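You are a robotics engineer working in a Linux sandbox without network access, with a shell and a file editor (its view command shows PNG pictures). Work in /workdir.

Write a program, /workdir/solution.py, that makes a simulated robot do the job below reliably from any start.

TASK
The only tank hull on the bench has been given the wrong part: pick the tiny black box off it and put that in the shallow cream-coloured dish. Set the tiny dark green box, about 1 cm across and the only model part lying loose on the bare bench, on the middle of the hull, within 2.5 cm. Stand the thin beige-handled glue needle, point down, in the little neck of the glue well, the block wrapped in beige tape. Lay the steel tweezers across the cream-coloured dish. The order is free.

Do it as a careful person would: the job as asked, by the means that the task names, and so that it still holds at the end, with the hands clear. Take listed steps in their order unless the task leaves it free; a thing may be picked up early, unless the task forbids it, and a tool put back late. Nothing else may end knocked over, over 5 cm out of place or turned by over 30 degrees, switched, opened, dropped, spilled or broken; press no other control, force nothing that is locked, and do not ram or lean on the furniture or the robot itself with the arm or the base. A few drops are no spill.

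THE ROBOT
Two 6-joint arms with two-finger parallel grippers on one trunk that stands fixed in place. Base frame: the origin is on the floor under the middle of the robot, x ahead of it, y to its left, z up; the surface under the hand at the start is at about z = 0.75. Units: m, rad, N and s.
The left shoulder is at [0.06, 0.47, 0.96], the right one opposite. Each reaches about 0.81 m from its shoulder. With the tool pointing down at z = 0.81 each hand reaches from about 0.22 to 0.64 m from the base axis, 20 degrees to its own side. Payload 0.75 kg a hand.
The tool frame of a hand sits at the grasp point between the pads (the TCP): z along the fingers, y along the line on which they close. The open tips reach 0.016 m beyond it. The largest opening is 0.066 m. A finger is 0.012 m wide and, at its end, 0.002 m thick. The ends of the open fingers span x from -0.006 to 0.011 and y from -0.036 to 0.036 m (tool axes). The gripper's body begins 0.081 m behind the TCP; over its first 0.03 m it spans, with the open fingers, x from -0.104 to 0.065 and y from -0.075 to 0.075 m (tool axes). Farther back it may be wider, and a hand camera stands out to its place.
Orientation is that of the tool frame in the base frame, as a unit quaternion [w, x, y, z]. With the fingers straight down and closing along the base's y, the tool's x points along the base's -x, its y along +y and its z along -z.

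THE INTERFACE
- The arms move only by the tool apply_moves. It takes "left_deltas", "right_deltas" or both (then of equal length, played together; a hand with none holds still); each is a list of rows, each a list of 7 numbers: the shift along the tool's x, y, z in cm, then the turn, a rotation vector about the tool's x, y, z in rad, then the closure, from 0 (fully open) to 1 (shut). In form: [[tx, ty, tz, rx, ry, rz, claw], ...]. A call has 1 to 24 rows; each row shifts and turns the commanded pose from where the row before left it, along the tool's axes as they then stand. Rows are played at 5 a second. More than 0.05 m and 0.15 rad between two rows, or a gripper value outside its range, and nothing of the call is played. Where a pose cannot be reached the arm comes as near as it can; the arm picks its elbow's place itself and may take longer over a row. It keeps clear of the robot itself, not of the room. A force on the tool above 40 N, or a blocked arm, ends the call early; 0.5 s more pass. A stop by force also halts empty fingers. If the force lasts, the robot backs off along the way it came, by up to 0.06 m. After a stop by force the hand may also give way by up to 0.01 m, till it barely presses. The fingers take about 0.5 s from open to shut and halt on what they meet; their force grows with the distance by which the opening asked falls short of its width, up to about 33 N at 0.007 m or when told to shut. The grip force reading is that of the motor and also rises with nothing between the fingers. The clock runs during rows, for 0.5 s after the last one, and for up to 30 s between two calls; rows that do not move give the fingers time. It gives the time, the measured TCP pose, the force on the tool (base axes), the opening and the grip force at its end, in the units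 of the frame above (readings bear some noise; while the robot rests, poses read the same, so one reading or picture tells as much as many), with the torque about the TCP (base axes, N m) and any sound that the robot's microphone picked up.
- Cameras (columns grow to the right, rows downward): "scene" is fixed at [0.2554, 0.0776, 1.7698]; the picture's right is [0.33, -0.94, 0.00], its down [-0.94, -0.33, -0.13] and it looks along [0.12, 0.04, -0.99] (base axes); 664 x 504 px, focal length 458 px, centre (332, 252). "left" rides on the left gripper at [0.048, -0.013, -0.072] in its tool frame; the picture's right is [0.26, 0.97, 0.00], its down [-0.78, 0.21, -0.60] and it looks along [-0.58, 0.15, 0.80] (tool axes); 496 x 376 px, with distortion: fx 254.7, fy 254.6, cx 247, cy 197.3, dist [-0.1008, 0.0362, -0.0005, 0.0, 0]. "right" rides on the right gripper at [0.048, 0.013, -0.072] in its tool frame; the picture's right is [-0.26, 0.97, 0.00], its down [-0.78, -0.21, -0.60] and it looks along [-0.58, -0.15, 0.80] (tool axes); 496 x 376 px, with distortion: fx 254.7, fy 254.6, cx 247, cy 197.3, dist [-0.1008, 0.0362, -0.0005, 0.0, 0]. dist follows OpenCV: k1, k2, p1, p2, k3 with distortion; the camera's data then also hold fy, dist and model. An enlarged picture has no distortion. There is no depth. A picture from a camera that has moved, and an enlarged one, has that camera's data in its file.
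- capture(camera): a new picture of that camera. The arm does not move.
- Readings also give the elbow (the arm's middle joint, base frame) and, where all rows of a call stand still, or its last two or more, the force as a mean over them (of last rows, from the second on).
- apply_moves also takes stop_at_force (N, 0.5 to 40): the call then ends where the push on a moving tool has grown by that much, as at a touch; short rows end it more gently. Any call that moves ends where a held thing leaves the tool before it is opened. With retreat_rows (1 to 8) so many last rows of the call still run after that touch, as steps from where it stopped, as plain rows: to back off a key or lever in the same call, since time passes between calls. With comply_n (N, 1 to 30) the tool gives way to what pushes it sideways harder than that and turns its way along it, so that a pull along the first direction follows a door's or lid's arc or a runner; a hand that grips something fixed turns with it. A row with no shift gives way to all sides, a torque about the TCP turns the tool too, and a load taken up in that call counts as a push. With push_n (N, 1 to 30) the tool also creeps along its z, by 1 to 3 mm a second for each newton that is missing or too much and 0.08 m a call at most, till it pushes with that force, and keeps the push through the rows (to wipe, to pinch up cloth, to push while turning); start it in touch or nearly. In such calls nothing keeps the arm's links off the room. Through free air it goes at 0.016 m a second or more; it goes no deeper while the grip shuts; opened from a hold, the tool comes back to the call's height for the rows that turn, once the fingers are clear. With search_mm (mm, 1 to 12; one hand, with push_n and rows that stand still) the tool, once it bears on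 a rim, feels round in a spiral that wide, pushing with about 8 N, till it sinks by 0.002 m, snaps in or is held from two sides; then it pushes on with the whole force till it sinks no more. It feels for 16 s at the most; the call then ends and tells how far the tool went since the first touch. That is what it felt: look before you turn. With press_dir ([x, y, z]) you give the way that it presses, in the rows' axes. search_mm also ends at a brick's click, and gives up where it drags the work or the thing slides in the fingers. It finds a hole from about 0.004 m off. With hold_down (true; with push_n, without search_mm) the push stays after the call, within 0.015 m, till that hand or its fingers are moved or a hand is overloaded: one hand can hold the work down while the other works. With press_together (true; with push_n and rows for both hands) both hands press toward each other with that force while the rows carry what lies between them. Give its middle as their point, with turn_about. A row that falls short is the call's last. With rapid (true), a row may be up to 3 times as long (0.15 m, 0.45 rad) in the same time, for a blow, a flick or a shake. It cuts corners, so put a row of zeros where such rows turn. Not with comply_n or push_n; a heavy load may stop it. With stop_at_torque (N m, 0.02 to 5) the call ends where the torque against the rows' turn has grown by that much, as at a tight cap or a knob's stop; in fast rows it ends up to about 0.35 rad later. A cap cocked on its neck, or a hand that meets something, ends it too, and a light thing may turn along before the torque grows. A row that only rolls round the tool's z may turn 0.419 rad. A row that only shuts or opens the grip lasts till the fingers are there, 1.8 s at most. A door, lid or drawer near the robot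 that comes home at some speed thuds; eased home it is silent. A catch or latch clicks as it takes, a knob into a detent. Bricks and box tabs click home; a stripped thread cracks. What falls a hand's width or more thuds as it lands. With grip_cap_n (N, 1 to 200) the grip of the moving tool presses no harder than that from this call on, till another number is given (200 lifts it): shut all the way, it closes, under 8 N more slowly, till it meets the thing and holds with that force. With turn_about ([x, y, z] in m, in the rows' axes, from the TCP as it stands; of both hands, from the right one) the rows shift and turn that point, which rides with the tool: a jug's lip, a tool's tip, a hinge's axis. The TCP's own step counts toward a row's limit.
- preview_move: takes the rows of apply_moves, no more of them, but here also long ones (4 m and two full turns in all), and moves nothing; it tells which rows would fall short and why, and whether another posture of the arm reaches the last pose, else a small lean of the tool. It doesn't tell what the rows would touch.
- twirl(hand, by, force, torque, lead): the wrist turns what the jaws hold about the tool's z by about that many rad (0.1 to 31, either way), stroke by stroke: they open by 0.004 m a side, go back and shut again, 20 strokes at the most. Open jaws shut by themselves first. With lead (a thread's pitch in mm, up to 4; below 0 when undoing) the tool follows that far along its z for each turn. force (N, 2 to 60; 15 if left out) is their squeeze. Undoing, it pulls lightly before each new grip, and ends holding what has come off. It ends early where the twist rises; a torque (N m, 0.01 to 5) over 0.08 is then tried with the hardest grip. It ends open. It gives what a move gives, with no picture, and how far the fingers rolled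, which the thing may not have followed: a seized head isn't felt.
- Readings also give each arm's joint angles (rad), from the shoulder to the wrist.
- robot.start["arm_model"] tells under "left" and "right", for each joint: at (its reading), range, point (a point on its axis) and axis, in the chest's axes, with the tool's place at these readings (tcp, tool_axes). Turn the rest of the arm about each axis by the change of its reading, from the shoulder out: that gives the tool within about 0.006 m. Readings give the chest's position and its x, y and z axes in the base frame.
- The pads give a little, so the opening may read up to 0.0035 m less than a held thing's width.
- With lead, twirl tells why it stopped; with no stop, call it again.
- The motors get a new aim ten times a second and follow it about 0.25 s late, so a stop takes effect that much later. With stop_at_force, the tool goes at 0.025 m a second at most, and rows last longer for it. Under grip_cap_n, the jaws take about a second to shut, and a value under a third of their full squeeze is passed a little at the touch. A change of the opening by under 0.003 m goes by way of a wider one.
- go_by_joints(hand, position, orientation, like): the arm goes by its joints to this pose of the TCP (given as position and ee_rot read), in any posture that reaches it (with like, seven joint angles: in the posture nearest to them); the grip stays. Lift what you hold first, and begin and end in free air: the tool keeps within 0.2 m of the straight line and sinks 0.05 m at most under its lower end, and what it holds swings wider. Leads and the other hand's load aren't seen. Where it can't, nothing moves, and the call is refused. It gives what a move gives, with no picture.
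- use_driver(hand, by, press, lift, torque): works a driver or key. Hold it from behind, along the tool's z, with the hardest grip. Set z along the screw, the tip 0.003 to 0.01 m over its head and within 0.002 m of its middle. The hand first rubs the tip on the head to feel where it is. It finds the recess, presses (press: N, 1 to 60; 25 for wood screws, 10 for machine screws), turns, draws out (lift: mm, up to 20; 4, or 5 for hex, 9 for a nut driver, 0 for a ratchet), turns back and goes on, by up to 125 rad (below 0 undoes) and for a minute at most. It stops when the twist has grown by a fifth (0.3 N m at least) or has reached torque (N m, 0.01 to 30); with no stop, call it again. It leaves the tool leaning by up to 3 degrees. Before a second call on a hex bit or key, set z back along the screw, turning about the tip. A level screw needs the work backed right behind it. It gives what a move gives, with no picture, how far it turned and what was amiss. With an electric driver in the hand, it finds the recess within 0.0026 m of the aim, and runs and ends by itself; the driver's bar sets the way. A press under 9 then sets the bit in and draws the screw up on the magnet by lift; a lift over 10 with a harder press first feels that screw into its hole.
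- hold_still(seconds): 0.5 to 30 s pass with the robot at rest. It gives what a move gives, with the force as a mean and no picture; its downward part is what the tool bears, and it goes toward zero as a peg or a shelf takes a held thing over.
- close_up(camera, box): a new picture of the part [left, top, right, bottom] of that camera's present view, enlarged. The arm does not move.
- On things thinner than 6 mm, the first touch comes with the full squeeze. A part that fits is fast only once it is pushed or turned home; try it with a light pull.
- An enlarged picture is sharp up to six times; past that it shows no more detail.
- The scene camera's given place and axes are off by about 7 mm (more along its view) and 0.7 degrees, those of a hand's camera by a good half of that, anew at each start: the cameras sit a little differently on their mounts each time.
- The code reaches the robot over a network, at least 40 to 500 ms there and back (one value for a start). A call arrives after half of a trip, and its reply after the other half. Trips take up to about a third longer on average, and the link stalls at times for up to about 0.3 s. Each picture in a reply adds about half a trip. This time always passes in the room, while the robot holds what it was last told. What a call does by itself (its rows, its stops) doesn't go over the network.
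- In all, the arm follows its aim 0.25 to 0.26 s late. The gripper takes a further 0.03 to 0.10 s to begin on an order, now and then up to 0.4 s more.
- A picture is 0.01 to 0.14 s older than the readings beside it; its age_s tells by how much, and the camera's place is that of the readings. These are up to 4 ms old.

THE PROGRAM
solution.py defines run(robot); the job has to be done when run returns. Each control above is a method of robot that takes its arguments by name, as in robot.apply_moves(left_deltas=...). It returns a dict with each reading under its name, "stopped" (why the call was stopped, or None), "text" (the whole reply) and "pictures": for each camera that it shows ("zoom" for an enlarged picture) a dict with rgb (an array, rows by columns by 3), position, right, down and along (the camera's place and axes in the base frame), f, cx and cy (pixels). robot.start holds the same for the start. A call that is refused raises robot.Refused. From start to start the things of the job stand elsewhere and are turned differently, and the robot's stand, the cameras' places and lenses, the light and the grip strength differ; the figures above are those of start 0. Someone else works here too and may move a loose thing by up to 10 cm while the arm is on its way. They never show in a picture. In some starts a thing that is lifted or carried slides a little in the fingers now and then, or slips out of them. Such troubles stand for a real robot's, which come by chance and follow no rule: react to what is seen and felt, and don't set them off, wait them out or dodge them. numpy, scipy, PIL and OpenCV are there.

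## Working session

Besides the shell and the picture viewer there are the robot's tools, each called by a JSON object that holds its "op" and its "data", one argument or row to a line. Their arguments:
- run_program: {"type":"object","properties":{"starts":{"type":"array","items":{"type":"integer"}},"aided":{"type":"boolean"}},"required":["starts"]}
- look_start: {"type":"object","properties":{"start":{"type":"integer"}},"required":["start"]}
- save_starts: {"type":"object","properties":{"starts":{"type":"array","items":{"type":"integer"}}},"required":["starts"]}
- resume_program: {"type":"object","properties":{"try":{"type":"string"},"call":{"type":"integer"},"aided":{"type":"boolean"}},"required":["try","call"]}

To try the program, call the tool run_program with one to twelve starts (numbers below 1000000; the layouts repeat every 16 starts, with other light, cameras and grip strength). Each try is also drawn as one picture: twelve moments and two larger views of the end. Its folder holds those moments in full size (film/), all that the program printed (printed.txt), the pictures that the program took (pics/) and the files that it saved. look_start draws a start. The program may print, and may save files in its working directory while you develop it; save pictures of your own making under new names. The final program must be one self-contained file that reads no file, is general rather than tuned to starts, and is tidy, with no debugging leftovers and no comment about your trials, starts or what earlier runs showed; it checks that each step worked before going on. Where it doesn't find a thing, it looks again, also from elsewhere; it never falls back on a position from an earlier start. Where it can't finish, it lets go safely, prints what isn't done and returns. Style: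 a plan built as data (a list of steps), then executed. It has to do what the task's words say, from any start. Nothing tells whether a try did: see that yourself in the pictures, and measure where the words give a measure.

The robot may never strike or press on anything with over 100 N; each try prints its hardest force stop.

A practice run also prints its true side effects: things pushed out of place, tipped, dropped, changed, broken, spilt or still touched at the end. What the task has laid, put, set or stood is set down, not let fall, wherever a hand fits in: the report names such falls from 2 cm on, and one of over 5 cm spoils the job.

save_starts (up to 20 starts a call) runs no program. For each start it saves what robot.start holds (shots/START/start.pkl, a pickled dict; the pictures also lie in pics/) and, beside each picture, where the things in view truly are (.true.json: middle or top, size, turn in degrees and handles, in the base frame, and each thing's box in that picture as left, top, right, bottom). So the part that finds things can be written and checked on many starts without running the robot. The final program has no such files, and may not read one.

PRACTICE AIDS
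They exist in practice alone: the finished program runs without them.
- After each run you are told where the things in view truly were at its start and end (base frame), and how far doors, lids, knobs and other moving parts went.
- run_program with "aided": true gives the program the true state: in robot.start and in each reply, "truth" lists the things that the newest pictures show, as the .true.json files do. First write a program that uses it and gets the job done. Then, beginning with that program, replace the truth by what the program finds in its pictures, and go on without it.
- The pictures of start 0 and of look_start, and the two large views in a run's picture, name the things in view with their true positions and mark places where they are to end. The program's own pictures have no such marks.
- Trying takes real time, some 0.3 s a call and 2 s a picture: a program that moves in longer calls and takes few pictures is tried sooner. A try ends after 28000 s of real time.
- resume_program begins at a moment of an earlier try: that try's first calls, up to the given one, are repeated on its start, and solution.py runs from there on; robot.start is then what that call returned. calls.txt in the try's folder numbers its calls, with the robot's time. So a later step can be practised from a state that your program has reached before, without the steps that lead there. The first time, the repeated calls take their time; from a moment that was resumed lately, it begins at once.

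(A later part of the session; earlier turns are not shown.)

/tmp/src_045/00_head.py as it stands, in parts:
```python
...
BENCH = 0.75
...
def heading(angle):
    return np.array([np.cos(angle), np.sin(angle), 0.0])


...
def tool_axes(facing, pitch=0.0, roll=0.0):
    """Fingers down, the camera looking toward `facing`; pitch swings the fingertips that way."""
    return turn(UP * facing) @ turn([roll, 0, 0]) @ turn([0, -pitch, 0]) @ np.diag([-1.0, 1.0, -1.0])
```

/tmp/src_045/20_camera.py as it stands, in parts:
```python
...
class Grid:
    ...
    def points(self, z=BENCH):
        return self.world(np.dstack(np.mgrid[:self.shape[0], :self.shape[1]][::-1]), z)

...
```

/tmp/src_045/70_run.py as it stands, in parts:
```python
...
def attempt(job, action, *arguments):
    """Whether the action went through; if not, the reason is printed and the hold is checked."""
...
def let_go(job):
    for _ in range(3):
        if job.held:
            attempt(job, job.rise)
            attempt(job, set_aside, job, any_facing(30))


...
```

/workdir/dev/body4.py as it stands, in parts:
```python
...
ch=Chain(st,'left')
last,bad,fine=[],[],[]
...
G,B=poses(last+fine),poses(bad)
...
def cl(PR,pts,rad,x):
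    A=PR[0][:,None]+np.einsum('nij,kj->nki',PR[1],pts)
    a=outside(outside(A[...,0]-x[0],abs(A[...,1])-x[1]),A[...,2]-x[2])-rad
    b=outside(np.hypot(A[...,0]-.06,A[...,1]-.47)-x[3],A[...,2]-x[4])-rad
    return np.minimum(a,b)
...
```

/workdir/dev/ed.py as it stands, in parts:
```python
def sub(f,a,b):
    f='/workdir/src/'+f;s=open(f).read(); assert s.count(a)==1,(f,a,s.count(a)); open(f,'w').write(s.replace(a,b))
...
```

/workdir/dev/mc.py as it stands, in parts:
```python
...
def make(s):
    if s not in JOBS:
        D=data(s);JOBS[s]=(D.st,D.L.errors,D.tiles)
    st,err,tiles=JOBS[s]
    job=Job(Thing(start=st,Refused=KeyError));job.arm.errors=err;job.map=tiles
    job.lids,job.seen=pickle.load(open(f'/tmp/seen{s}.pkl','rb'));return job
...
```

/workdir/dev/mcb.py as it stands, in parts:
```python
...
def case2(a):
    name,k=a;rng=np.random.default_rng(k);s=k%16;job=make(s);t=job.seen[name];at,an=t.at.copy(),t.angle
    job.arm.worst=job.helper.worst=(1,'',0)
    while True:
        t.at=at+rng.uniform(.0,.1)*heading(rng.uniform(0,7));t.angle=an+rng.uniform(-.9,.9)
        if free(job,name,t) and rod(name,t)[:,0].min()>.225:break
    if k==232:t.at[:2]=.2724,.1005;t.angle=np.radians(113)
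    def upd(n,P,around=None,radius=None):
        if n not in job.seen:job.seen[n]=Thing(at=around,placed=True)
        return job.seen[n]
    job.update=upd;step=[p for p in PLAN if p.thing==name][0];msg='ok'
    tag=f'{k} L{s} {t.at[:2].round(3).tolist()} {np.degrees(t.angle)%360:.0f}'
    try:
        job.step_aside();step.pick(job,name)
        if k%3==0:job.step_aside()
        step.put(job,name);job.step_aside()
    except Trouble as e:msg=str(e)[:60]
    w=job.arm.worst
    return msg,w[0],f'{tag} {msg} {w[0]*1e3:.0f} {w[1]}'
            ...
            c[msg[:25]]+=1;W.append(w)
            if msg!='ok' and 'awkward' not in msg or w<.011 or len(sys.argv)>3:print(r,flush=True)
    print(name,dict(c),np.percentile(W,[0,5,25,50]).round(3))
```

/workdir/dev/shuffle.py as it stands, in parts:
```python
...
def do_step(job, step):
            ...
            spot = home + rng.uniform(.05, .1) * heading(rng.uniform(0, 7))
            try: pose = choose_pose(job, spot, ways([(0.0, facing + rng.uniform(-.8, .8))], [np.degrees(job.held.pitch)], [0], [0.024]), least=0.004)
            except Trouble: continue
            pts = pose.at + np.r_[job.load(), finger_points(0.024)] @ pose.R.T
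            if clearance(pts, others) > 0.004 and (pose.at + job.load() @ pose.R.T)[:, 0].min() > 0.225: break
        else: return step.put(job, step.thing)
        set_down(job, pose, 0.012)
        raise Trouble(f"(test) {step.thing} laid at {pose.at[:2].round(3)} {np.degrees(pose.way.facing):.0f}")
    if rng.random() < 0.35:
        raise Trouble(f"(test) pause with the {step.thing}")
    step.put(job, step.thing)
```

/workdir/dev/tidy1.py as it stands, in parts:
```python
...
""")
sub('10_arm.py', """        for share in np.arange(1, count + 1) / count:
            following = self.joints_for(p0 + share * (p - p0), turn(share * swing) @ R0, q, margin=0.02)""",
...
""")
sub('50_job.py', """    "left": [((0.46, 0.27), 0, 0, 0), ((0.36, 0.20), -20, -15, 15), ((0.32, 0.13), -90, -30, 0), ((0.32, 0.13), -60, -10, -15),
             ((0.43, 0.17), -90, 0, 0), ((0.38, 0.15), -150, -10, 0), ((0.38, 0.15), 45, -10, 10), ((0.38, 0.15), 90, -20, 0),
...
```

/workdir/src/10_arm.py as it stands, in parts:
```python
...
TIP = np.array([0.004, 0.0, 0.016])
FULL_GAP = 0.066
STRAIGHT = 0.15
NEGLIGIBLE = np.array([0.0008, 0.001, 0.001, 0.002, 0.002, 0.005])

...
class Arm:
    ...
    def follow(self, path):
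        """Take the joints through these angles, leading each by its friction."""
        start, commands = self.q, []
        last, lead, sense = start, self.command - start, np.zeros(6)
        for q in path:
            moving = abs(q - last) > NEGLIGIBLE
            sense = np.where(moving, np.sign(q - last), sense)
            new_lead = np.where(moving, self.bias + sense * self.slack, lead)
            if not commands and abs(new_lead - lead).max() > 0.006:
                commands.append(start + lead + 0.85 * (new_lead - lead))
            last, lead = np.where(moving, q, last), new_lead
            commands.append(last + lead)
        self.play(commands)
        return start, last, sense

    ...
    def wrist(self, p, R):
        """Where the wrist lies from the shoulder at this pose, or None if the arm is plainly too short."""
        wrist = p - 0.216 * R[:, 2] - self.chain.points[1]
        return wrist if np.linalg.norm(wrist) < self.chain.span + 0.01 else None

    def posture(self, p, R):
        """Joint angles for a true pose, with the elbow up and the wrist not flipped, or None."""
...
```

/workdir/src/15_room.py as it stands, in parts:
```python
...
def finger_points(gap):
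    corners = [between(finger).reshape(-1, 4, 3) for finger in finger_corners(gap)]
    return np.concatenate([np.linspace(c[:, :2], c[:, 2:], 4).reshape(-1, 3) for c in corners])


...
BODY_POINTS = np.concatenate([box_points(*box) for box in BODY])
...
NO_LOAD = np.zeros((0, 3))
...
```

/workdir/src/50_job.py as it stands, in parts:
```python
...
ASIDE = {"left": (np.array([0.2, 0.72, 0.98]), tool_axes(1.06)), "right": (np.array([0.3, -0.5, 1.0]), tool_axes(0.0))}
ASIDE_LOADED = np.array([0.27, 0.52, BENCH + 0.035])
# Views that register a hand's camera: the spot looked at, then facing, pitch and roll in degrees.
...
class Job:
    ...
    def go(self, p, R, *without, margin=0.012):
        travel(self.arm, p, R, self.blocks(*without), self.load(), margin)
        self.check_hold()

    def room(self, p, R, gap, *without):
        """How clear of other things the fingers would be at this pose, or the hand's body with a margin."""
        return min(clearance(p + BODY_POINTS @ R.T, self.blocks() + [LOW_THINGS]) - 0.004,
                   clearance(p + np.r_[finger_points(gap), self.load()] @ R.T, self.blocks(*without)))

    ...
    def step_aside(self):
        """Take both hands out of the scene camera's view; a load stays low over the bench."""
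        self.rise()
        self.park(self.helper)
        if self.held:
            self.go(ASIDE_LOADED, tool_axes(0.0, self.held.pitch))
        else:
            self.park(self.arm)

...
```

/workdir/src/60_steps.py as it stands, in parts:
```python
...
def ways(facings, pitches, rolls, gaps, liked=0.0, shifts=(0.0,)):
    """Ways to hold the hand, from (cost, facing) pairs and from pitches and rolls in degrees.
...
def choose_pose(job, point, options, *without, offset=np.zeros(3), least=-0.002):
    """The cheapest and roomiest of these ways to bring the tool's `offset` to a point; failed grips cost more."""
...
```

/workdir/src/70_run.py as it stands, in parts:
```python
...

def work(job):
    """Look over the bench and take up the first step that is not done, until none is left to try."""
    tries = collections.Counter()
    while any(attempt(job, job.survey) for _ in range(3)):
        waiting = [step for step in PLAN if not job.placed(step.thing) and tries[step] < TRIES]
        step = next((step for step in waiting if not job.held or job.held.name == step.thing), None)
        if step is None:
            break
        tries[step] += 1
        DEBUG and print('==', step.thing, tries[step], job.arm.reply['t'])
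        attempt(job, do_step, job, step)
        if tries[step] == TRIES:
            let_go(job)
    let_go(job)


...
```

{"op": "run_program", "data": {
  "starts": [4,6,14,15,2,11],
  "aided": true
}}

```text
start 4: the program ran to its end; ended at 530 s after 292 calls; force stops 0; side effects: none; picture: runs/051_start4/film.png
truly, at the start (base frame, m): glue needle middle [0.32, 0.136, 0.752], turned 0.0 degrees; taped glue well middle [0.327, 0.0, 0.769], turned -90.0 degrees; stowage box middle [0.43, 0.17, 0.765], turned -90.0 degrees; dish flaps top [0.553, 0.357, 0.751], turned -124.0 degrees; stowage box middle [0.316, 0.278, 0.751], turned -37.0 degrees; glue-stained reject hull middle [0.43, 0.17, 0.759], turned 0.0 degrees; steel tweezers middle [0.656, 0.238, 0.754], turned -97.0 degrees; taped flap dish middle [0.553, 0.357, 0.756], turned -124.0 degrees; lid middle [0.474, -0.002, 0.868], turned 70.0 degrees; lid middle [0.5, 0.05, 0.878], turned -134.0 degrees; black dipping cap middle [0.274, 0.023, 0.754], turned -90.0 degrees; hook dish middle [0.261, -0.063, 0.757], turned -90.0 degrees; glue bottle middle [0.474, -0.002, 0.811], turned 70.0 degrees; glue remover bottle middle [0.5, 0.05, 0.816], turned -134.0 degrees; wheel dish middle [0.407, -0.079, 0.757], turned -90.0 degrees; spare wheel middle [0.423, -0.055, 0.753], turned -90.0 degrees
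truly, at the end (base frame, m): glue needle middle [0.32, 0.136, 0.752], turned 0.0 degrees; taped glue well middle [0.327, 0.0, 0.769], turned -90.0 degrees; stowage box middle [0.531, 0.35, 0.753], turned 166.0 degrees; dish flaps top [0.554, 0.356, 0.751], turned -124.0 degrees; glue-stained reject hull middle [0.434, 0.169, 0.759], turned 0.0 degrees; steel tweezers middle [0.322, 0.434, 0.754], turned -104.0 degrees; taped flap dish middle [0.554, 0.356, 0.756], turned -124.0 degrees; counting scale middle [0.31, -0.68, 0.759], turned -87.0 degrees; reject bin middle [0.555, -0.47, 0.813], turned -90.0 degrees; counting scale tare button middle [0.227, -0.739, 0.769], slid to -0.0 (shut 0.0, open 0.002); hatch dish middle [0.286, -0.221, 0.757], turned -90.0 degrees; tweezer arm middle [0.329, 0.431, 0.754], turned to -0.0 degrees (shut 0.0, open 6.0); masking tape middle [0.605, -0.32, 0.762], turned -90.0 degrees
truly, parts that move: dial turns from 0 (shut) to 355 (open) degrees: 0 at the start, 0 to 0 on the way, 0 at the end; tweezer arm turns from 0 (shut) to 6 (open) degrees: -0 at the start, -0 to 6.1 on the way, -0 at the end; drying fan vanes turns from 0 (shut) to 180 (open) degrees: 0 at the start, 0 to 0 on the way, 0 at the end; counting scale tare button slides from 0 (shut) to 2 (open) mm: -0 at the start, -0 to -0 on the way, -0 at the end
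Trouble: (test) green box laid at [0.39  0.262] -78
Trouble: (test) tweezers laid at [0.667 0.179] -46
Trouble: (test) pause with the tweezers
Trouble: the left arm was stopped: out of reach
Trouble: the left arm was stopped: out of reach
Trouble: the left arm was stopped: out of reach
Trouble: the left arm was stopped: out of reach
Not done: lay the tweezers across the dish
Not done: stand the needle in the glue well

start 6: the program ran to its end; ended at 813 s after 447 calls; force stops 0; side effects: none; picture: runs/051_start6/film.png
truly, at the start (base frame, m): glue needle middle [0.32, 0.136, 0.752], turned 0.0 degrees; taped glue well middle [0.327, 0.0, 0.769], turned -90.0 degrees; stowage box middle [0.43, 0.17, 0.765], turned -90.0 degrees; dish flaps top [0.5, 0.289, 0.751], turned -61.0 degrees; stowage box middle [0.331, 0.209, 0.751], turned 127.0 degrees; glue-stained reject hull middle [0.43, 0.17, 0.759], turned 0.0 degrees; steel tweezers middle [0.478, 0.12, 0.754], turned -177.0 degrees; taped flap dish middle [0.5, 0.289, 0.756], turned -61.0 degrees; lid middle [0.474, -0.002, 0.868], turned 70.0 degrees; lid middle [0.5, 0.05, 0.878], turned -134.0 degrees; black dipping cap middle [0.274, 0.023, 0.754], turned -90.0 degrees; hook dish middle [0.261, -0.063, 0.757], turned -90.0 degrees; glue bottle middle [0.474, -0.002, 0.811], turned 70.0 degrees; wheel dish middle [0.407, -0.079, 0.757], turned -90.0 degrees; glue remover bottle middle [0.5, 0.05, 0.816], turned -134.0 degrees; plate dish middle [0.33, -0.134, 0.757], turned -90.0 degrees
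truly, at the end (base frame, m): glue needle middle [0.326, 0.0, 0.788], turned 46.0 degrees; taped glue well middle [0.327, 0.0, 0.769], turned -90.0 degrees; dish flaps top [0.501, 0.291, 0.751], turned -61.0 degrees; stowage box middle [0.431, 0.17, 0.765], turned -89.0 degrees; glue-stained reject hull middle [0.433, 0.17, 0.759], turned 0.0 degrees; steel tweezers middle [0.501, 0.293, 0.767], turned 150.0 degrees; taped flap dish middle [0.501, 0.291, 0.756], turned -61.0 degrees; counting scale middle [0.31, -0.68, 0.759], turned -87.0 degrees; reject bin middle [0.555, -0.47, 0.813], turned -90.0 degrees; counting scale tare button middle [0.227, -0.739, 0.769], slid to -0.0 (shut 0.0, open 0.002); hatch dish middle [0.286, -0.221, 0.757], turned -90.0 degrees; masking tape middle [0.605, -0.32, 0.762], turned -90.0 degrees
truly, parts that move: dial turns from 0 (shut) to 355 (open) degrees: 0 at the start, 0 to 0 on the way, 0 at the end; tweezer arm turns from 0 (shut) to 6 (open) degrees: -0 at the start, -0 to 6.1 on the way, -0 at the end; counting scale tare button slides from 0 (shut) to 2 (open) mm: -0 at the start, -0 to -0 on the way, -0 at the end
Trouble: (test) green box laid at [0.375 0.245] -98
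Trouble: (test) tweezers laid at [0.548 0.155] -10
Trouble: (test) pause with the tweezers
Trouble: (test) needle laid at [0.276 0.174] -61
Trouble: (test) needle laid at [0.328 0.193] -52

start 14: the program ran to its end; ended at 843 s after 495 calls; force stops 0; side effects: none; picture: runs/051_start14/film.png
truly, at the start (base frame, m): glue needle middle [0.32, 0.136, 0.752], turned 0.0 degrees; taped glue well middle [0.327, 0.0, 0.769], turned -90.0 degrees; stowage box middle [0.43, 0.17, 0.765], turned -90.0 degrees; dish flaps top [0.46, 0.342, 0.751], turned -82.0 degrees; glue-stained reject hull middle [0.43, 0.17, 0.759], turned 0.0 degrees; steel tweezers middle [0.66, 0.236, 0.754], turned 167.0 degrees; taped flap dish middle [0.46, 0.342, 0.756], turned -82.0 degrees; lid middle [0.474, -0.002, 0.868], turned 70.0 degrees; lid middle [0.5, 0.05, 0.878], turned -134.0 degrees; black dipping cap middle [0.274, 0.023, 0.754], turned -90.0 degrees; hook dish middle [0.261, -0.063, 0.757], turned -90.0 degrees; glue bottle middle [0.474, -0.002, 0.811], turned 70.0 degrees; glue remover bottle middle [0.5, 0.05, 0.816], turned -134.0 degrees; wheel dish middle [0.407, -0.079, 0.757], turned -90.0 degrees; spare wheel middle [0.423, -0.055, 0.753], turned -90.0 degrees; plate dish middle [0.33, -0.134, 0.757], turned -90.0 degrees
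truly, at the end (base frame, m): glue needle middle [0.322, 0.007, 0.788], turned 55.0 degrees; taped glue well middle [0.327, 0.0, 0.769], turned -90.0 degrees; dish flaps top [0.46, 0.339, 0.751], turned -82.0 degrees; stowage box middle [0.427, 0.167, 0.765], turned -91.0 degrees; glue-stained reject hull middle [0.43, 0.168, 0.759], turned 0.0 degrees; steel tweezers middle [0.462, 0.335, 0.767], turned -15.0 degrees; taped flap dish middle [0.46, 0.339, 0.756], turned -82.0 degrees; counting scale middle [0.31, -0.68, 0.759], turned -87.0 degrees; reject bin middle [0.555, -0.47, 0.813], turned -90.0 degrees; counting scale tare button middle [0.227, -0.739, 0.769], slid to -0.0 (shut 0.0, open 0.002); hatch dish middle [0.286, -0.221, 0.757], turned -90.0 degrees; masking tape middle [0.605, -0.32, 0.762], turned -90.0 degrees
truly, parts that move: dial turns from 0 (shut) to 355 (open) degrees: 0 at the start, 0 to 0 on the way, 0 at the end; tweezer arm turns from 0 (shut) to 6 (open) degrees: -0 at the start, -0 to 6.1 on the way, -0 at the end; drying fan vanes turns from 0 (shut) to 180 (open) degrees: 0 at the start, 0 to 0 on the way, 0 at the end; counting scale tare button slides from 0 (shut) to 2 (open) mm: -0 at the start, -0 to -0 on the way, -0 at the end
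Trouble: (test) green box laid at [0.473 0.227] -25
Trouble: (test) pause with the green box
Trouble: (test) tweezers laid at [0.674 0.342] 45
Trouble: (test) needle laid at [0.304 0.198] -98
Trouble: (test) needle laid at [0.343 0.178] -122

start 15: the program ran to its end; ended at 858 s after 453 calls; force stops 0; side effects: none; picture: runs/051_start15/film.png
truly, at the start (base frame, m): glue needle middle [0.32, 0.136, 0.752], turned 0.0 degrees; taped glue well middle [0.327, 0.0, 0.769], turned -90.0 degrees; dish flaps top [0.447, 0.261, 0.751], turned 13.0 degrees; stowage box middle [0.295, 0.284, 0.751], turned 109.0 degrees; glue-stained reject hull middle [0.43, 0.17, 0.759], turned 0.0 degrees; steel tweezers middle [0.605, 0.15, 0.754], turned 123.0 degrees; taped flap dish middle [0.447, 0.261, 0.756], turned 13.0 degrees; lid middle [0.474, -0.002, 0.868], turned 70.0 degrees; lid middle [0.5, 0.05, 0.878], turned -134.0 degrees; black dipping cap middle [0.274, 0.023, 0.754], turned -90.0 degrees; hook dish middle [0.261, -0.063, 0.757], turned -90.0 degrees; glue bottle middle [0.474, -0.002, 0.811], turned 70.0 degrees; glue remover bottle middle [0.5, 0.05, 0.816], turned -134.0 degrees; wheel dish middle [0.407, -0.079, 0.757], turned -90.0 degrees; spare wheel middle [0.423, -0.055, 0.753], turned -90.0 degrees; hatch cover middle [0.428, 0.287, 0.752], turned 13.0 degrees
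truly, at the end (base frame, m): glue needle middle [0.325, 0.0, 0.788], turned 6.0 degrees; taped glue well middle [0.327, 0.0, 0.769], turned -90.0 degrees; stowage box middle [0.472, 0.253, 0.753], turned 178.0 degrees; dish flaps top [0.448, 0.259, 0.751], turned 12.0 degrees; stowage box middle [0.429, 0.168, 0.765], turned -90.0 degrees; glue-stained reject hull middle [0.431, 0.169, 0.759], turned 0.0 degrees; steel tweezers middle [0.448, 0.257, 0.767], turned -29.0 degrees; taped flap dish middle [0.448, 0.259, 0.756], turned 12.0 degrees; counting scale middle [0.31, -0.68, 0.759], turned -87.0 degrees; reject bin middle [0.555, -0.47, 0.813], turned -90.0 degrees; counting scale tare button middle [0.227, -0.739, 0.769], slid to -0.0 (shut 0.0, open 0.002); hatch dish middle [0.286, -0.221, 0.757], turned -90.0 degrees; masking tape middle [0.605, -0.32, 0.762], turned -90.0 degrees; dial middle [0.59, 0.71, 0.798], turned to 0.0 degrees (shut 0.0, open 355.0); plate dish middle [0.33, -0.134, 0.757], turned -90.0 degrees; curing timer middle [0.59, 0.71, 0.767], turned -80.0 degrees
truly, parts that move: dial turns from 0 (shut) to 355 (open) degrees: 0 at the start, 0 to 0 on the way, 0 at the end; tweezer arm turns from 0 (shut) to 6 (open) degrees: -0 at the start, -0 to 6.1 on the way, -0 at the end; counting scale tare button slides from 0 (shut) to 2 (open) mm: -0 at the start, -0 to -0 on the way, -0 at the end
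Trouble: (test) green box laid at [0.365 0.315] -69
Trouble: (test) pause with the green box
Trouble: (test) tweezers laid at [0.515 0.141] -61
Trouble: (test) needle laid at [0.283 0.206] -77
Trouble: (test) needle laid at [0.289 0.205] -101

start 2: the program ran to its end; ended at 738 s after 437 calls; force stops 0; side effects: none; picture: runs/051_start2/film.png
truly, at the start (base frame, m): glue needle middle [0.32, 0.136, 0.752], turned 0.0 degrees; taped glue well middle [0.366, 0.051, 0.769], turned 82.0 degrees; stowage box middle [0.43, 0.17, 0.765], turned -90.0 degrees; dish flaps top [0.397, 0.263, 0.751], turned -86.0 degrees; glue-stained reject hull middle [0.43, 0.17, 0.759], turned 0.0 degrees; steel tweezers middle [0.58, 0.132, 0.754], turned 153.0 degrees; taped flap dish middle [0.397, 0.263, 0.756], turned -86.0 degrees; lid middle [0.474, -0.002, 0.868], turned 70.0 degrees; lid middle [0.5, 0.05, 0.878], turned -134.0 degrees; glue bottle middle [0.474, -0.002, 0.811], turned 70.0 degrees; hatch cover middle [0.383, -0.066, 0.752], turned -90.0 degrees; hatch cover middle [0.395, -0.06, 0.752], turned -50.0 degrees; hatch cover middle [0.387, -0.082, 0.755], turned 110.0 degrees; hatch cover middle [0.404, -0.069, 0.755], turned -20.0 degrees; wheel dish middle [0.407, -0.079, 0.757], turned -90.0 degrees; hatch cover middle [0.396, -0.092, 0.755], turned -80.0 degrees
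truly, at the end (base frame, m): glue needle middle [0.363, 0.043, 0.788], turned 21.0 degrees; taped glue well middle [0.366, 0.051, 0.769], turned 82.0 degrees; stowage box middle [0.388, 0.241, 0.753], turned -46.0 degrees; dish flaps top [0.399, 0.263, 0.751], turned -87.0 degrees; glue-stained reject hull middle [0.432, 0.169, 0.759], turned 0.0 degrees; steel tweezers middle [0.396, 0.265, 0.767], turned 179.0 degrees; taped flap dish middle [0.399, 0.263, 0.756], turned -87.0 degrees; counting scale middle [0.31, -0.68, 0.759], turned -87.0 degrees; reject bin middle [0.555, -0.47, 0.813], turned -90.0 degrees; counting scale tare button middle [0.227, -0.739, 0.769], slid to -0.0 (shut 0.0, open 0.002); hatch dish middle [0.286, -0.221, 0.757], turned -90.0 degrees; masking tape middle [0.605, -0.32, 0.762], turned -90.0 degrees; plate dish middle [0.33, -0.134, 0.757], turned -90.0 degrees
truly, parts that move: dial turns from 0 (shut) to 355 (open) degrees: 0 at the start, 0 to 0 on the way, 0 at the end; tweezer arm turns from 0 (shut) to 6 (open) degrees: -0 at the start, -0 to 6.1 on the way, -0 at the end; drying fan vanes turns from 0 (shut) to 180 (open) degrees: 0 at the start, 0 to 0 on the way, 0 at the end; counting scale tare button slides from 0 (shut) to 2 (open) mm: -0 at the start, -0 to -0 on the way, -0 at the end
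Trouble: (test) green box laid at [0.26  0.168] -79
Trouble: (test) tweezers laid at [0.657 0.185] -59
Trouble: (test) pause with the tweezers
Trouble: (test) needle laid at [0.269 0.112] -77
Trouble: the fingers do not hold the needle
Trouble: (test) needle laid at [0.276 0.154] -68

start 11: the program ran to its end; ended at 886 s after 499 calls; force stops 0; side effects: none; picture: runs/051_start11/film.png
truly, at the start (base frame, m): glue needle middle [0.32, 0.136, 0.752], turned 0.0 degrees; taped glue well middle [0.327, 0.0, 0.769], turned -90.0 degrees; stowage box middle [0.43, 0.17, 0.765], turned -90.0 degrees; dish flaps top [0.58, 0.332, 0.751], turned 19.0 degrees; stowage box middle [0.36, 0.241, 0.751], turned -142.0 degrees; glue-stained reject hull middle [0.43, 0.17, 0.759], turned 0.0 degrees; steel tweezers middle [0.574, 0.136, 0.754], turned 84.0 degrees; taped flap dish middle [0.58, 0.332, 0.756], turned 19.0 degrees; lid middle [0.474, -0.002, 0.868], turned 70.0 degrees; black dipping cap middle [0.274, 0.023, 0.754], turned -90.0 degrees; lid middle [0.5, 0.05, 0.878], turned -134.0 degrees; hook dish middle [0.261, -0.062, 0.757], turned -90.0 degrees; glue bottle middle [0.474, -0.002, 0.811], turned 70.0 degrees; hatch cover middle [0.383, -0.066, 0.752], turned -90.0 degrees; wheel dish middle [0.407, -0.079, 0.757], turned -90.0 degrees; spare wheel middle [0.423, -0.055, 0.753], turned -90.0 degrees
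truly, at the end (base frame, m): glue needle middle [0.328, 0.001, 0.788], turned 69.0 degrees; taped glue well middle [0.327, 0.0, 0.769], turned -90.0 degrees; stowage box middle [0.604, 0.329, 0.753], turned 166.0 degrees; dish flaps top [0.58, 0.332, 0.751], turned 18.0 degrees; stowage box middle [0.429, 0.172, 0.765], turned 89.0 degrees; glue-stained reject hull middle [0.431, 0.17, 0.759], turned 0.0 degrees; steel tweezers middle [0.575, 0.331, 0.766], turned -15.0 degrees; taped flap dish middle [0.58, 0.332, 0.756], turned 18.0 degrees; counting scale middle [0.31, -0.68, 0.759], turned -87.0 degrees; counting scale tare button middle [0.227, -0.739, 0.769], slid to -0.0 (shut 0.0, open 0.002); reject bin middle [0.555, -0.47, 0.813], turned -90.0 degrees; hatch dish middle [0.286, -0.22, 0.757], turned -90.0 degrees; dial middle [0.59, 0.71, 0.798], turned to 0.0 degrees (shut 0.0, open 355.0); masking tape middle [0.605, -0.32, 0.762], turned -90.0 degrees
truly, parts that move: dial turns from 0 (shut) to 355 (open) degrees: 0 at the start, 0 to 0 on the way, 0 at the end; tweezer arm turns from 0 (shut) to 6 (open) degrees: -0 at the start, -0 to 6.1 on the way, -0 at the end; counting scale tare button slides from 0 (shut) to 2 (open) mm: -0 at the start, -0 to -0 on the way, -0 at the end
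Trouble: (test) green box laid at [0.401 0.322] 8
Trouble: (test) pause with the green box
Trouble: (test) tweezers laid at [0.581 0.221] 69
Trouble: (test) needle laid at [0.253 0.117] -77
Trouble: (test) needle laid at [0.268 0.163] -94
```

```bash
cd /workdir && grep -n -B3 -A1 STOP runs/051_start4/full.txt | cut -c1-700 | head -30; grep 'see green' runs/051_start4/full.txt | tail -2; grep 'see green' runs/051_start2/full.txt | tail -2; ls runs/051_start4/*.pkl
```

```text
137-  see needle ([0.3109, 0.1113, 0.752], 89, 0.95, False)
138-== tweezers 3 465.5
139-  axes [-45.  35.   0.] [24, 0, 24] 0.69
140:  STOP ['t: 478.5', 'left_position: [0.27, 0.5258, 0.8074]', 'left_ee_rot: [0.31, -0.039, 0.95, 0.001]', 'left_force: [4.4, 3.4, -10.0]', 'left_wrist_torque: [0.0, -0.11, -0.02]', 'left_finger_gap: 0.0032', 'left_grasp_force: 14.6', 'left_joint angles: [-0.503, -0.049, 0.0, 2.988, 2.505, 0.456, -2.899]', 'left_elbow: [0.098, 0.4915, 1.2662]', "left hand out of reach, approached as far as the arm can: row 1 (row 1: the arm would meet the robot's body; short by 0.005 m and 0.017 rad)", "left joints allow a turn about the tool's z of: [0.0, -0.524]"]
141-Trouble: the left arm was stopped: out of reach
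142--- call 265
143:  STOP ['t: 483.5', 'left_position: [0.2607, 0.5182, 0.8697]', 'left_ee_rot: [0.307, -0.021, 0.951, -0.012]', 'left_force: [-0.6, -2.9, 4.4]', 'left_wrist_torque: [0.32, -0.04, 0.16]', 'left_finger_gap: 0.0032', 'left_grasp_force: 14.6', 'left_joint angles: [-0.539, -0.579, 0.0, 2.934, 0.939, 0.391, -1.309]', 'left_elbow: [-0.0366, 0.4106, 1.2438]', "left hand out of reach, approached as far as the arm can: row 2 (row 2: the arm would meet the robot's body; short by 0.006 m and 0.017 rad)", "left joints allow a turn about the tool's z of: [0.873, -1.047]"]
144-Trouble: the left arm was stopped: out of reach
145--- call 269
146:  STOP ['t: 491.3', 'left_position: [0.2755, 0.5222, 0.8122]', 'left_ee_rot: [0.326, -0.044, 0.944, -0.032]', 'left_force: [1.2, 0.5, 6.3]', 'left_wrist_torque: [-0.14, -0.33, -0.14]', 'left_finger_gap: 0.0032', 'left_grasp_force: 14.3', 'left_joint angles: [-0.565, -0.047, 0.0, 2.974, 2.309, 0.504, -2.74]', 'left_elbow: [0.0974, 0.4932, 1.2637]', "left hand out of reach, approached as far as the arm can: row 15 (row 15: the arm would meet the robot's body; short by 0.007 m and 0.017 rad)", "left joints allow a turn about the tool's z of: [0.0, -0.524]"]
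147-Trouble: the left arm was stopped: out of reach
148--- call 273
149:  STOP ['t: 496.6', 'left_position: [0.2658, 0.507, 0.8597]', 'left_ee_rot: [0.307, -0.036, 0.949, -0.059]', 'left_force: [0.1, -0.9, 4.5]', 'left_wrist_torque: [0.25, 0.07, 0.08]', 'left_finger_gap: 0.0032', 'left_grasp_force: 14.7', 'left_joint angles: [-0.555, -0.475, 0.0, 2.937, 1.185, 0.428, -1.527]', 'left_elbow: [-0.0139, 0.4246, 1.2525]', "left hand out of reach, approached as far as the arm can: row 3 (row 3: the arm would meet the robot's body; short by 0.006 m and 0.017 rad)", "left joints allow a turn about the tool's z of: [0.0, -0.873]"]
150-Trouble: the left arm was stopped: out of reach
  see green box ([0.4233, 0.1672, 0.763], -94, 0.1, True)
  see green box ([0.4232, 0.167, 0.763], -90, 0.1, True)
  see green box ([0.447, 0.168, 0.763], -87, 0.14, True)
  see green box ([0.447, 0.168, 0.763], -93, 0.14, True)
runs/051_start4/state_127.pkl
runs/051_start4/state_170.pkl
runs/051_start4/state_220.pkl
runs/051_start4/state_253.pkl
runs/051_start4/state_265.pkl
runs/051_start4/state_269.pkl
runs/051_start4/state_273.pkl
runs/051_start4/state_46.pkl
runs/051_start4/state_90.pkl
```

View /workdir/runs/051_start2/film.png

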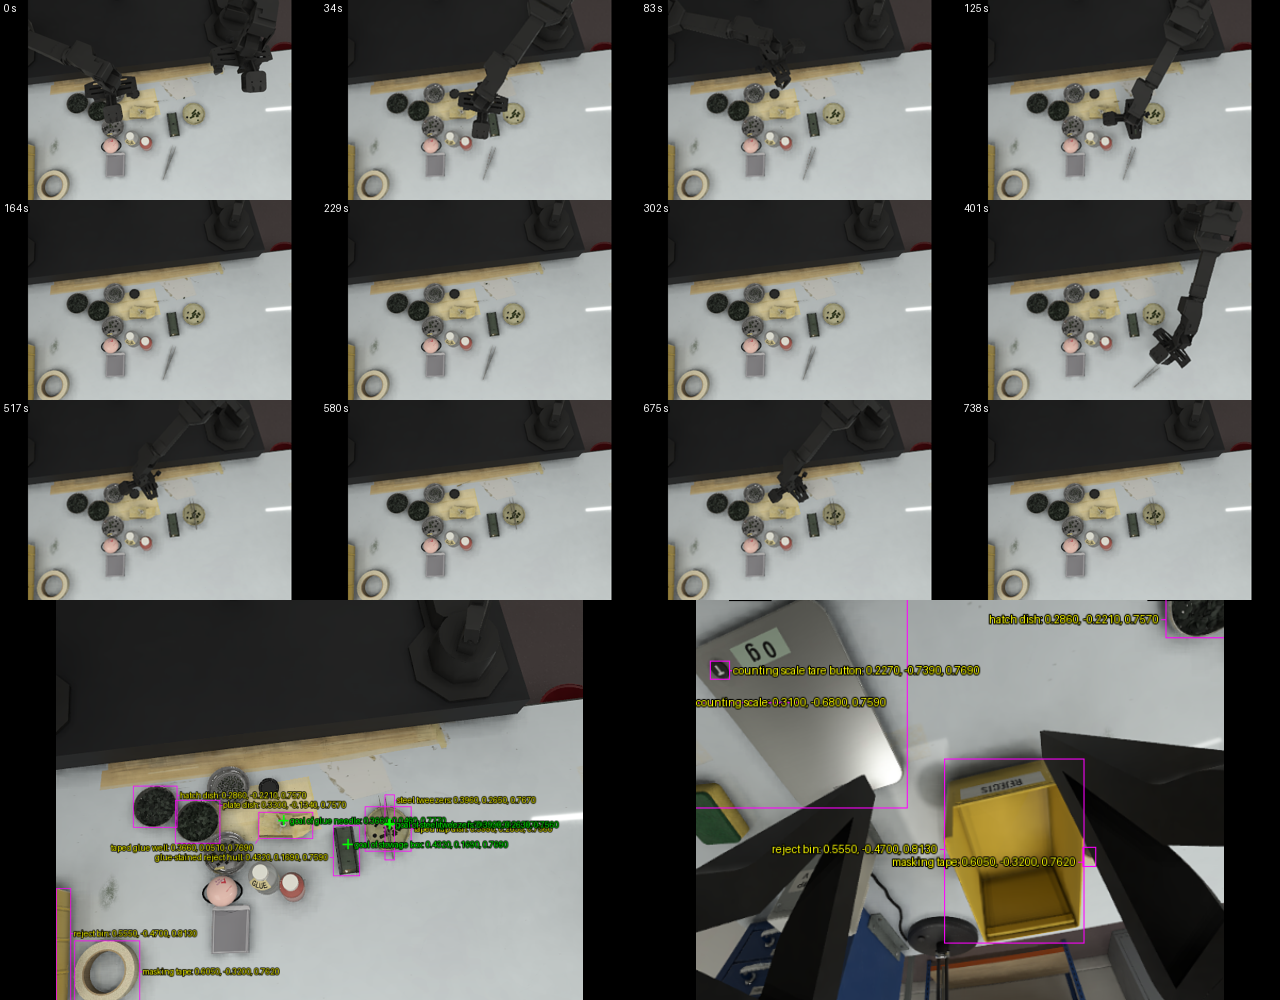

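```bash
cd /workdir/dev && export OMP_NUM_THREADS=1 && python3 - <<'E'
from ed import *
sub('10_arm.py','''or None if the arm is plainly too short."""''','''or None if that is plainly too near or too far."""''')
sub('10_arm.py',"return wrist if np.linalg.norm(wrist) < self.chain.span + 0.01 else None","return wrist if 0.18 < np.linalg.norm(wrist) < self.chain.span + 0.01 else None")
sub('50_job.py',"ASIDE_LOADED = np.array([0.27, 0.52, BENCH + 0.035])","ASIDE_LOADED = np.array([0.3, 0.55, BENCH + 0.035])")
sub('50_job.py',"""            self.go(ASIDE_LOADED, tool_axes(0.0, self.held.pitch))
""","""            R = tool_axes(0.0, self.held.pitch)
            self.go(ASIDE_LOADED + HAND_LENGTH * max(0.0, R[0, 2]) * heading(0.0), R)
""")
sub('10_arm.py',"wrist = p - 0.216 * R[:, 2]","wrist = p - HAND_LENGTH * R[:, 2]")
sub('10_arm.py',"FULL_GAP = 0.066\n","FULL_GAP = 0.066\nHAND_LENGTH = 0.216\n")
sub('70_run.py','''def work(job):
''','''def look_over(job):
    """Whether the bench could be surveyed; a load that hinders this is laid down."""
    for _ in range(4):
        if attempt(job, job.survey):
            return True
        let_go(job)
    return False


def work(job):
''')
sub('70_run.py',"while any(attempt(job, job.survey) for _ in range(3)):","while look_over(job):")
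E
python3 final.py; cat > /tmp/t.py <<'E'
from body4 import *
def wn(PR):return np.linalg.norm(PR[0]+PR[1]@TIP-.216*PR[1][:,:,2]-ch.points[1],axis=1)
cs=np.r_[BODY_POINTS+TIP,finger_points(.066)[::3]+TIP]
x=np.array([.165,.6,.83,.085,.96]);b=cl(B,cs,0,x).min(1)
print('ok wrist norm',np.percentile(wn(G),[0,1,5]).round(3))
for i in np.argsort(-b)[:12]:print(b[i].round(3),wn(B)[i].round(3),bad[i].round(2),B[0][i].round(2))
E
cp /tmp/t.py t_.py; python3 t_.py; rm t_.py
sed -i 's/if k%3==0:job.step_aside()/if k%2==0:job.step_aside()/; s/^    w=job.arm.worst/    w=job.arm.worst;tag+=" elbow %.2f"%job.arm.elbow/; s/^    for q in path:/    self.elbow=max(getattr(self,"elbow",0),max(q[2] for q in path))\n    for q in path:/; s/or w<.011/or w<.011 or float(r.split("elbow ")[1][:4])>2.62/' mcb.py
for n in tweezers "green box" needle; do timeout 180 python3 mcb.py "$n" 32; done
```

```text
ok wrist norm [0.08  0.098 0.143]
0.019 0.247 [ 1.4  -0.98  2.5   0.02  1.91  2.76] [0.06 0.44 1.  ]
0.018 0.242 [ 0.11 -0.01  2.52  0.44  1.34 -2.15] [0.17 0.37 0.88]
0.018 0.263 [-1.26 -0.79  2.44  0.06  1.89 -1.84] [0.09 0.51 1.01]
0.015 0.372 [ 1.02  0.43  2.02  0.18  0.96 -1.77] [0.2  0.18 0.79]
0.014 0.371 [1.03 0.44 2.01 0.16 0.91 0.53] [0.21 0.17 0.78]
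0.014 0.289 [ 0.97  0.22  2.34 -0.05  0.73 -1.67] [0.21 0.26 0.79]
0.014 0.235 [ 1.01  0.1   2.54 -0.64  0.7  -0.73] [0.24 0.33 0.81]
0.013 0.35 [ 1.24  0.34  2.1  -0.39  0.8  -1.18] [0.22 0.17 0.8 ]
0.013 0.303 [ 0.96  0.23  2.27 -0.02  0.7  -0.37] [0.23 0.23 0.8 ]
0.013 0.354 [ 1.24  0.45  2.08  0.03 -0.38 -0.37] [ 0.23 -0.03  0.85]
0.013 0.346 [ 1.3   0.33  2.12 -0.56  0.49  1.86] [0.21 0.1  0.81]
0.012 0.383 [ 1.    0.48  1.95  0.45  0.76 -0.25] [0.22 0.11 0.78]
12 L12 [0.51, 0.179] 1 elbow 2.05 the left arm cannot reach [0.37 0.55 0.79] 150 ['pick_tweezers', 'steady', 'view', 'go']
22 L6 [0.552, 0.078] 136 elbow 2.00 the left arm cannot reach [0.42 0.55 0.79] 187 ['step_aside', 'park']
26 L10 [0.644, 0.262] 172 elbow 2.01 the left arm cannot reach [0.37 0.55 0.79] 182 ['step_aside', 'park']
28 L12 [0.509, 0.17] 24 elbow 2.05 the left arm cannot reach [0.39 0.55 0.79] 172 ['step_aside', 'park']
30 L14 [0.631, 0.233] 125 elbow 2.01 the left arm cannot reach [0.39 0.55 0.79] 186 ['step_aside', 'park']
tweezers {'ok': 24, 'the tweezers lay awkwardl': 3, 'the left arm cannot reach': 5} [0.08 0.1  0.12 0.17]
green box {'ok': 32} [0.02 0.03 0.06 0.08]
1 L1 [0.274, 0.191] 82 elbow 2.70 ok 10 ['stand_needle']
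9 L9 [0.278, 0.192] 101 elbow 2.68 ok 30 ['stand_needle']
13 L13 [0.402, 0.09] 122 elbow 2.25 the needle needs a new grip 79 ['stand_needle', 'upright_axes', 'set_aside', 'set_down', 'touch_down', 'bear_on']
21 L5 [0.289, 0.047] 112 elbow 2.43 ok 11 ['pick_needle', 'grasp', 'close_on', 'touch', 'touch_down', 'bear_on']
27 L11 [0.28, 0.171] 51 elbow 2.66 ok 22 ['stand_needle', 'swing_upright', 'go']
needle {'ok': 27, 'the needle lay awkwardly;': 4, 'the needle needs a new gr': 1} [0.01 0.01 0.02 0.02]
```

```bash
cd /workdir/dev && export OMP_NUM_THREADS=1 && python3 - <<'E'
from ed import *
sub('50_job.py',"ASIDE_LOADED = np.array([0.3, 0.55, BENCH + 0.035])","ASIDE_LOADED = np.array([0.36, 0.56, BENCH + 0.035])")
sub('50_job.py',"""            R = tool_axes(0.0, self.held.pitch)
            self.go(ASIDE_LOADED + HAND_LENGTH * max(0.0, R[0, 2]) * heading(0.0), R)
""","""            facings = [(0.2 * abs(facing), facing) for facing in np.radians(np.arange(-90, 31, 15))]
            pose = choose_pose(self, ASIDE_LOADED, ways(facings, [np.degrees(self.held.pitch)], [0], [self.arm.gap]))
            self.go(pose.at, pose.R)
""")
sub('10_arm.py',"wrist = p - HAND_LENGTH * R[:, 2]","wrist = p - 0.216 * R[:, 2]")
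sub('10_arm.py',"HAND_LENGTH = 0.216\n","")
E
python3 final.py; cat > t_.py <<'E'
from mc import *
for s in (0,4,9):
  job=make(s)
  for pitch in range(-40,41,10):
    job.held=Thing(name='x',pitch=np.radians(pitch),points=NO_LOAD)
    facings = [(0.2 * abs(facing), facing) for facing in np.radians(np.arange(-90, 31, 15))]
    p=choose_pose(job, ASIDE_LOADED, ways(facings, [pitch], [0], [.003]))
    print(s,pitch,round(np.degrees(p.way.facing)),round(p.cost,2),job.arm.posture(p.at,p.R).round(2),round(job.room(p.at,p.R,.003),3))
E
python3 t_.py | head -9; rm t_.py; for n in tweezers "green box" needle; do timeout 180 python3 mcb.py "$n" 32; done
```

```text
0 -40 0 0.71 [-0.21  0.68  1.66 -0.1   1.51 -0.17] 0.024
0 -30 0 0.53 [-0.23  0.56  1.8  -0.08  1.32 -0.18] 0.052
0 -20 0 0.36 [-0.25  0.45  1.94 -0.06  1.12 -0.21] 0.079
0 -10 0 0.19 [-0.27  0.34  2.08 -0.03  0.91 -0.24] 0.1
0 0 0 0.02 [-0.3   0.25  2.22  0.03  0.69 -0.31] 0.097
0 10 0 0.2 [-0.34  0.18  2.36  0.16  0.46 -0.46] 0.085
0 20 -15 0.47 [-0.45  0.15  2.46  0.75  0.36 -1.38] 0.071
0 30 -15 0.69 [-0.54  0.16  2.55  1.49  0.39 -2.19] 0.055
0 40 0 0.84 [-0.51  0.19  2.71  2.46  0.51 -2.92] 0.025
18 L2 [0.608, 0.088] 130 elbow 2.67 ok 54 ['step_aside', 'go']
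tweezers {'ok': 29, 'the tweezers lay awkwardl': 3} [0.05 0.08 0.12 0.17]
green box {'ok': 32} [0.02 0.03 0.06 0.09]
1 L1 [0.274, 0.191] 82 elbow 2.70 ok 10 ['stand_needle']
9 L9 [0.278, 0.192] 101 elbow 2.68 ok 30 ['stand_needle']
13 L13 [0.402, 0.09] 122 elbow 2.25 the needle needs a new grip 79 ['stand_needle', 'upright_axes', 'set_aside', 'set_down', 'touch_down', 'bear_on']
21 L5 [0.289, 0.047] 112 elbow 2.43 ok 11 ['pick_needle', 'grasp', 'close_on', 'touch', 'touch_down', 'bear_on']
27 L11 [0.28, 0.171] 51 elbow 2.66 ok 22 ['stand_needle', 'swing_upright', 'go']
needle {'ok': 27, 'the needle lay awkwardly;': 4, 'the needle needs a new gr': 1} [0.01 0.01 0.02 0.02]
```

```bash
cd /workdir/dev && export OMP_NUM_THREADS=1 && python3 - <<'E'
from ed import *
sub('50_job.py',"ASIDE_LOADED = np.array([0.36, 0.56,","ASIDE_LOADED = np.array([0.4, 0.56,")
E
python3 final.py; timeout 180 python3 mcb.py tweezers 32; sed -i 's/rng.random() < 0.35/rng.random() < 0.6/' shuffle.py; cd ..; dev/build.sh dev/shuffle.py dev/dbg.py
```

```text
tweezers {'ok': 29, 'the tweezers lay awkwardl': 3} [0.1  0.11 0.15 0.18]
```

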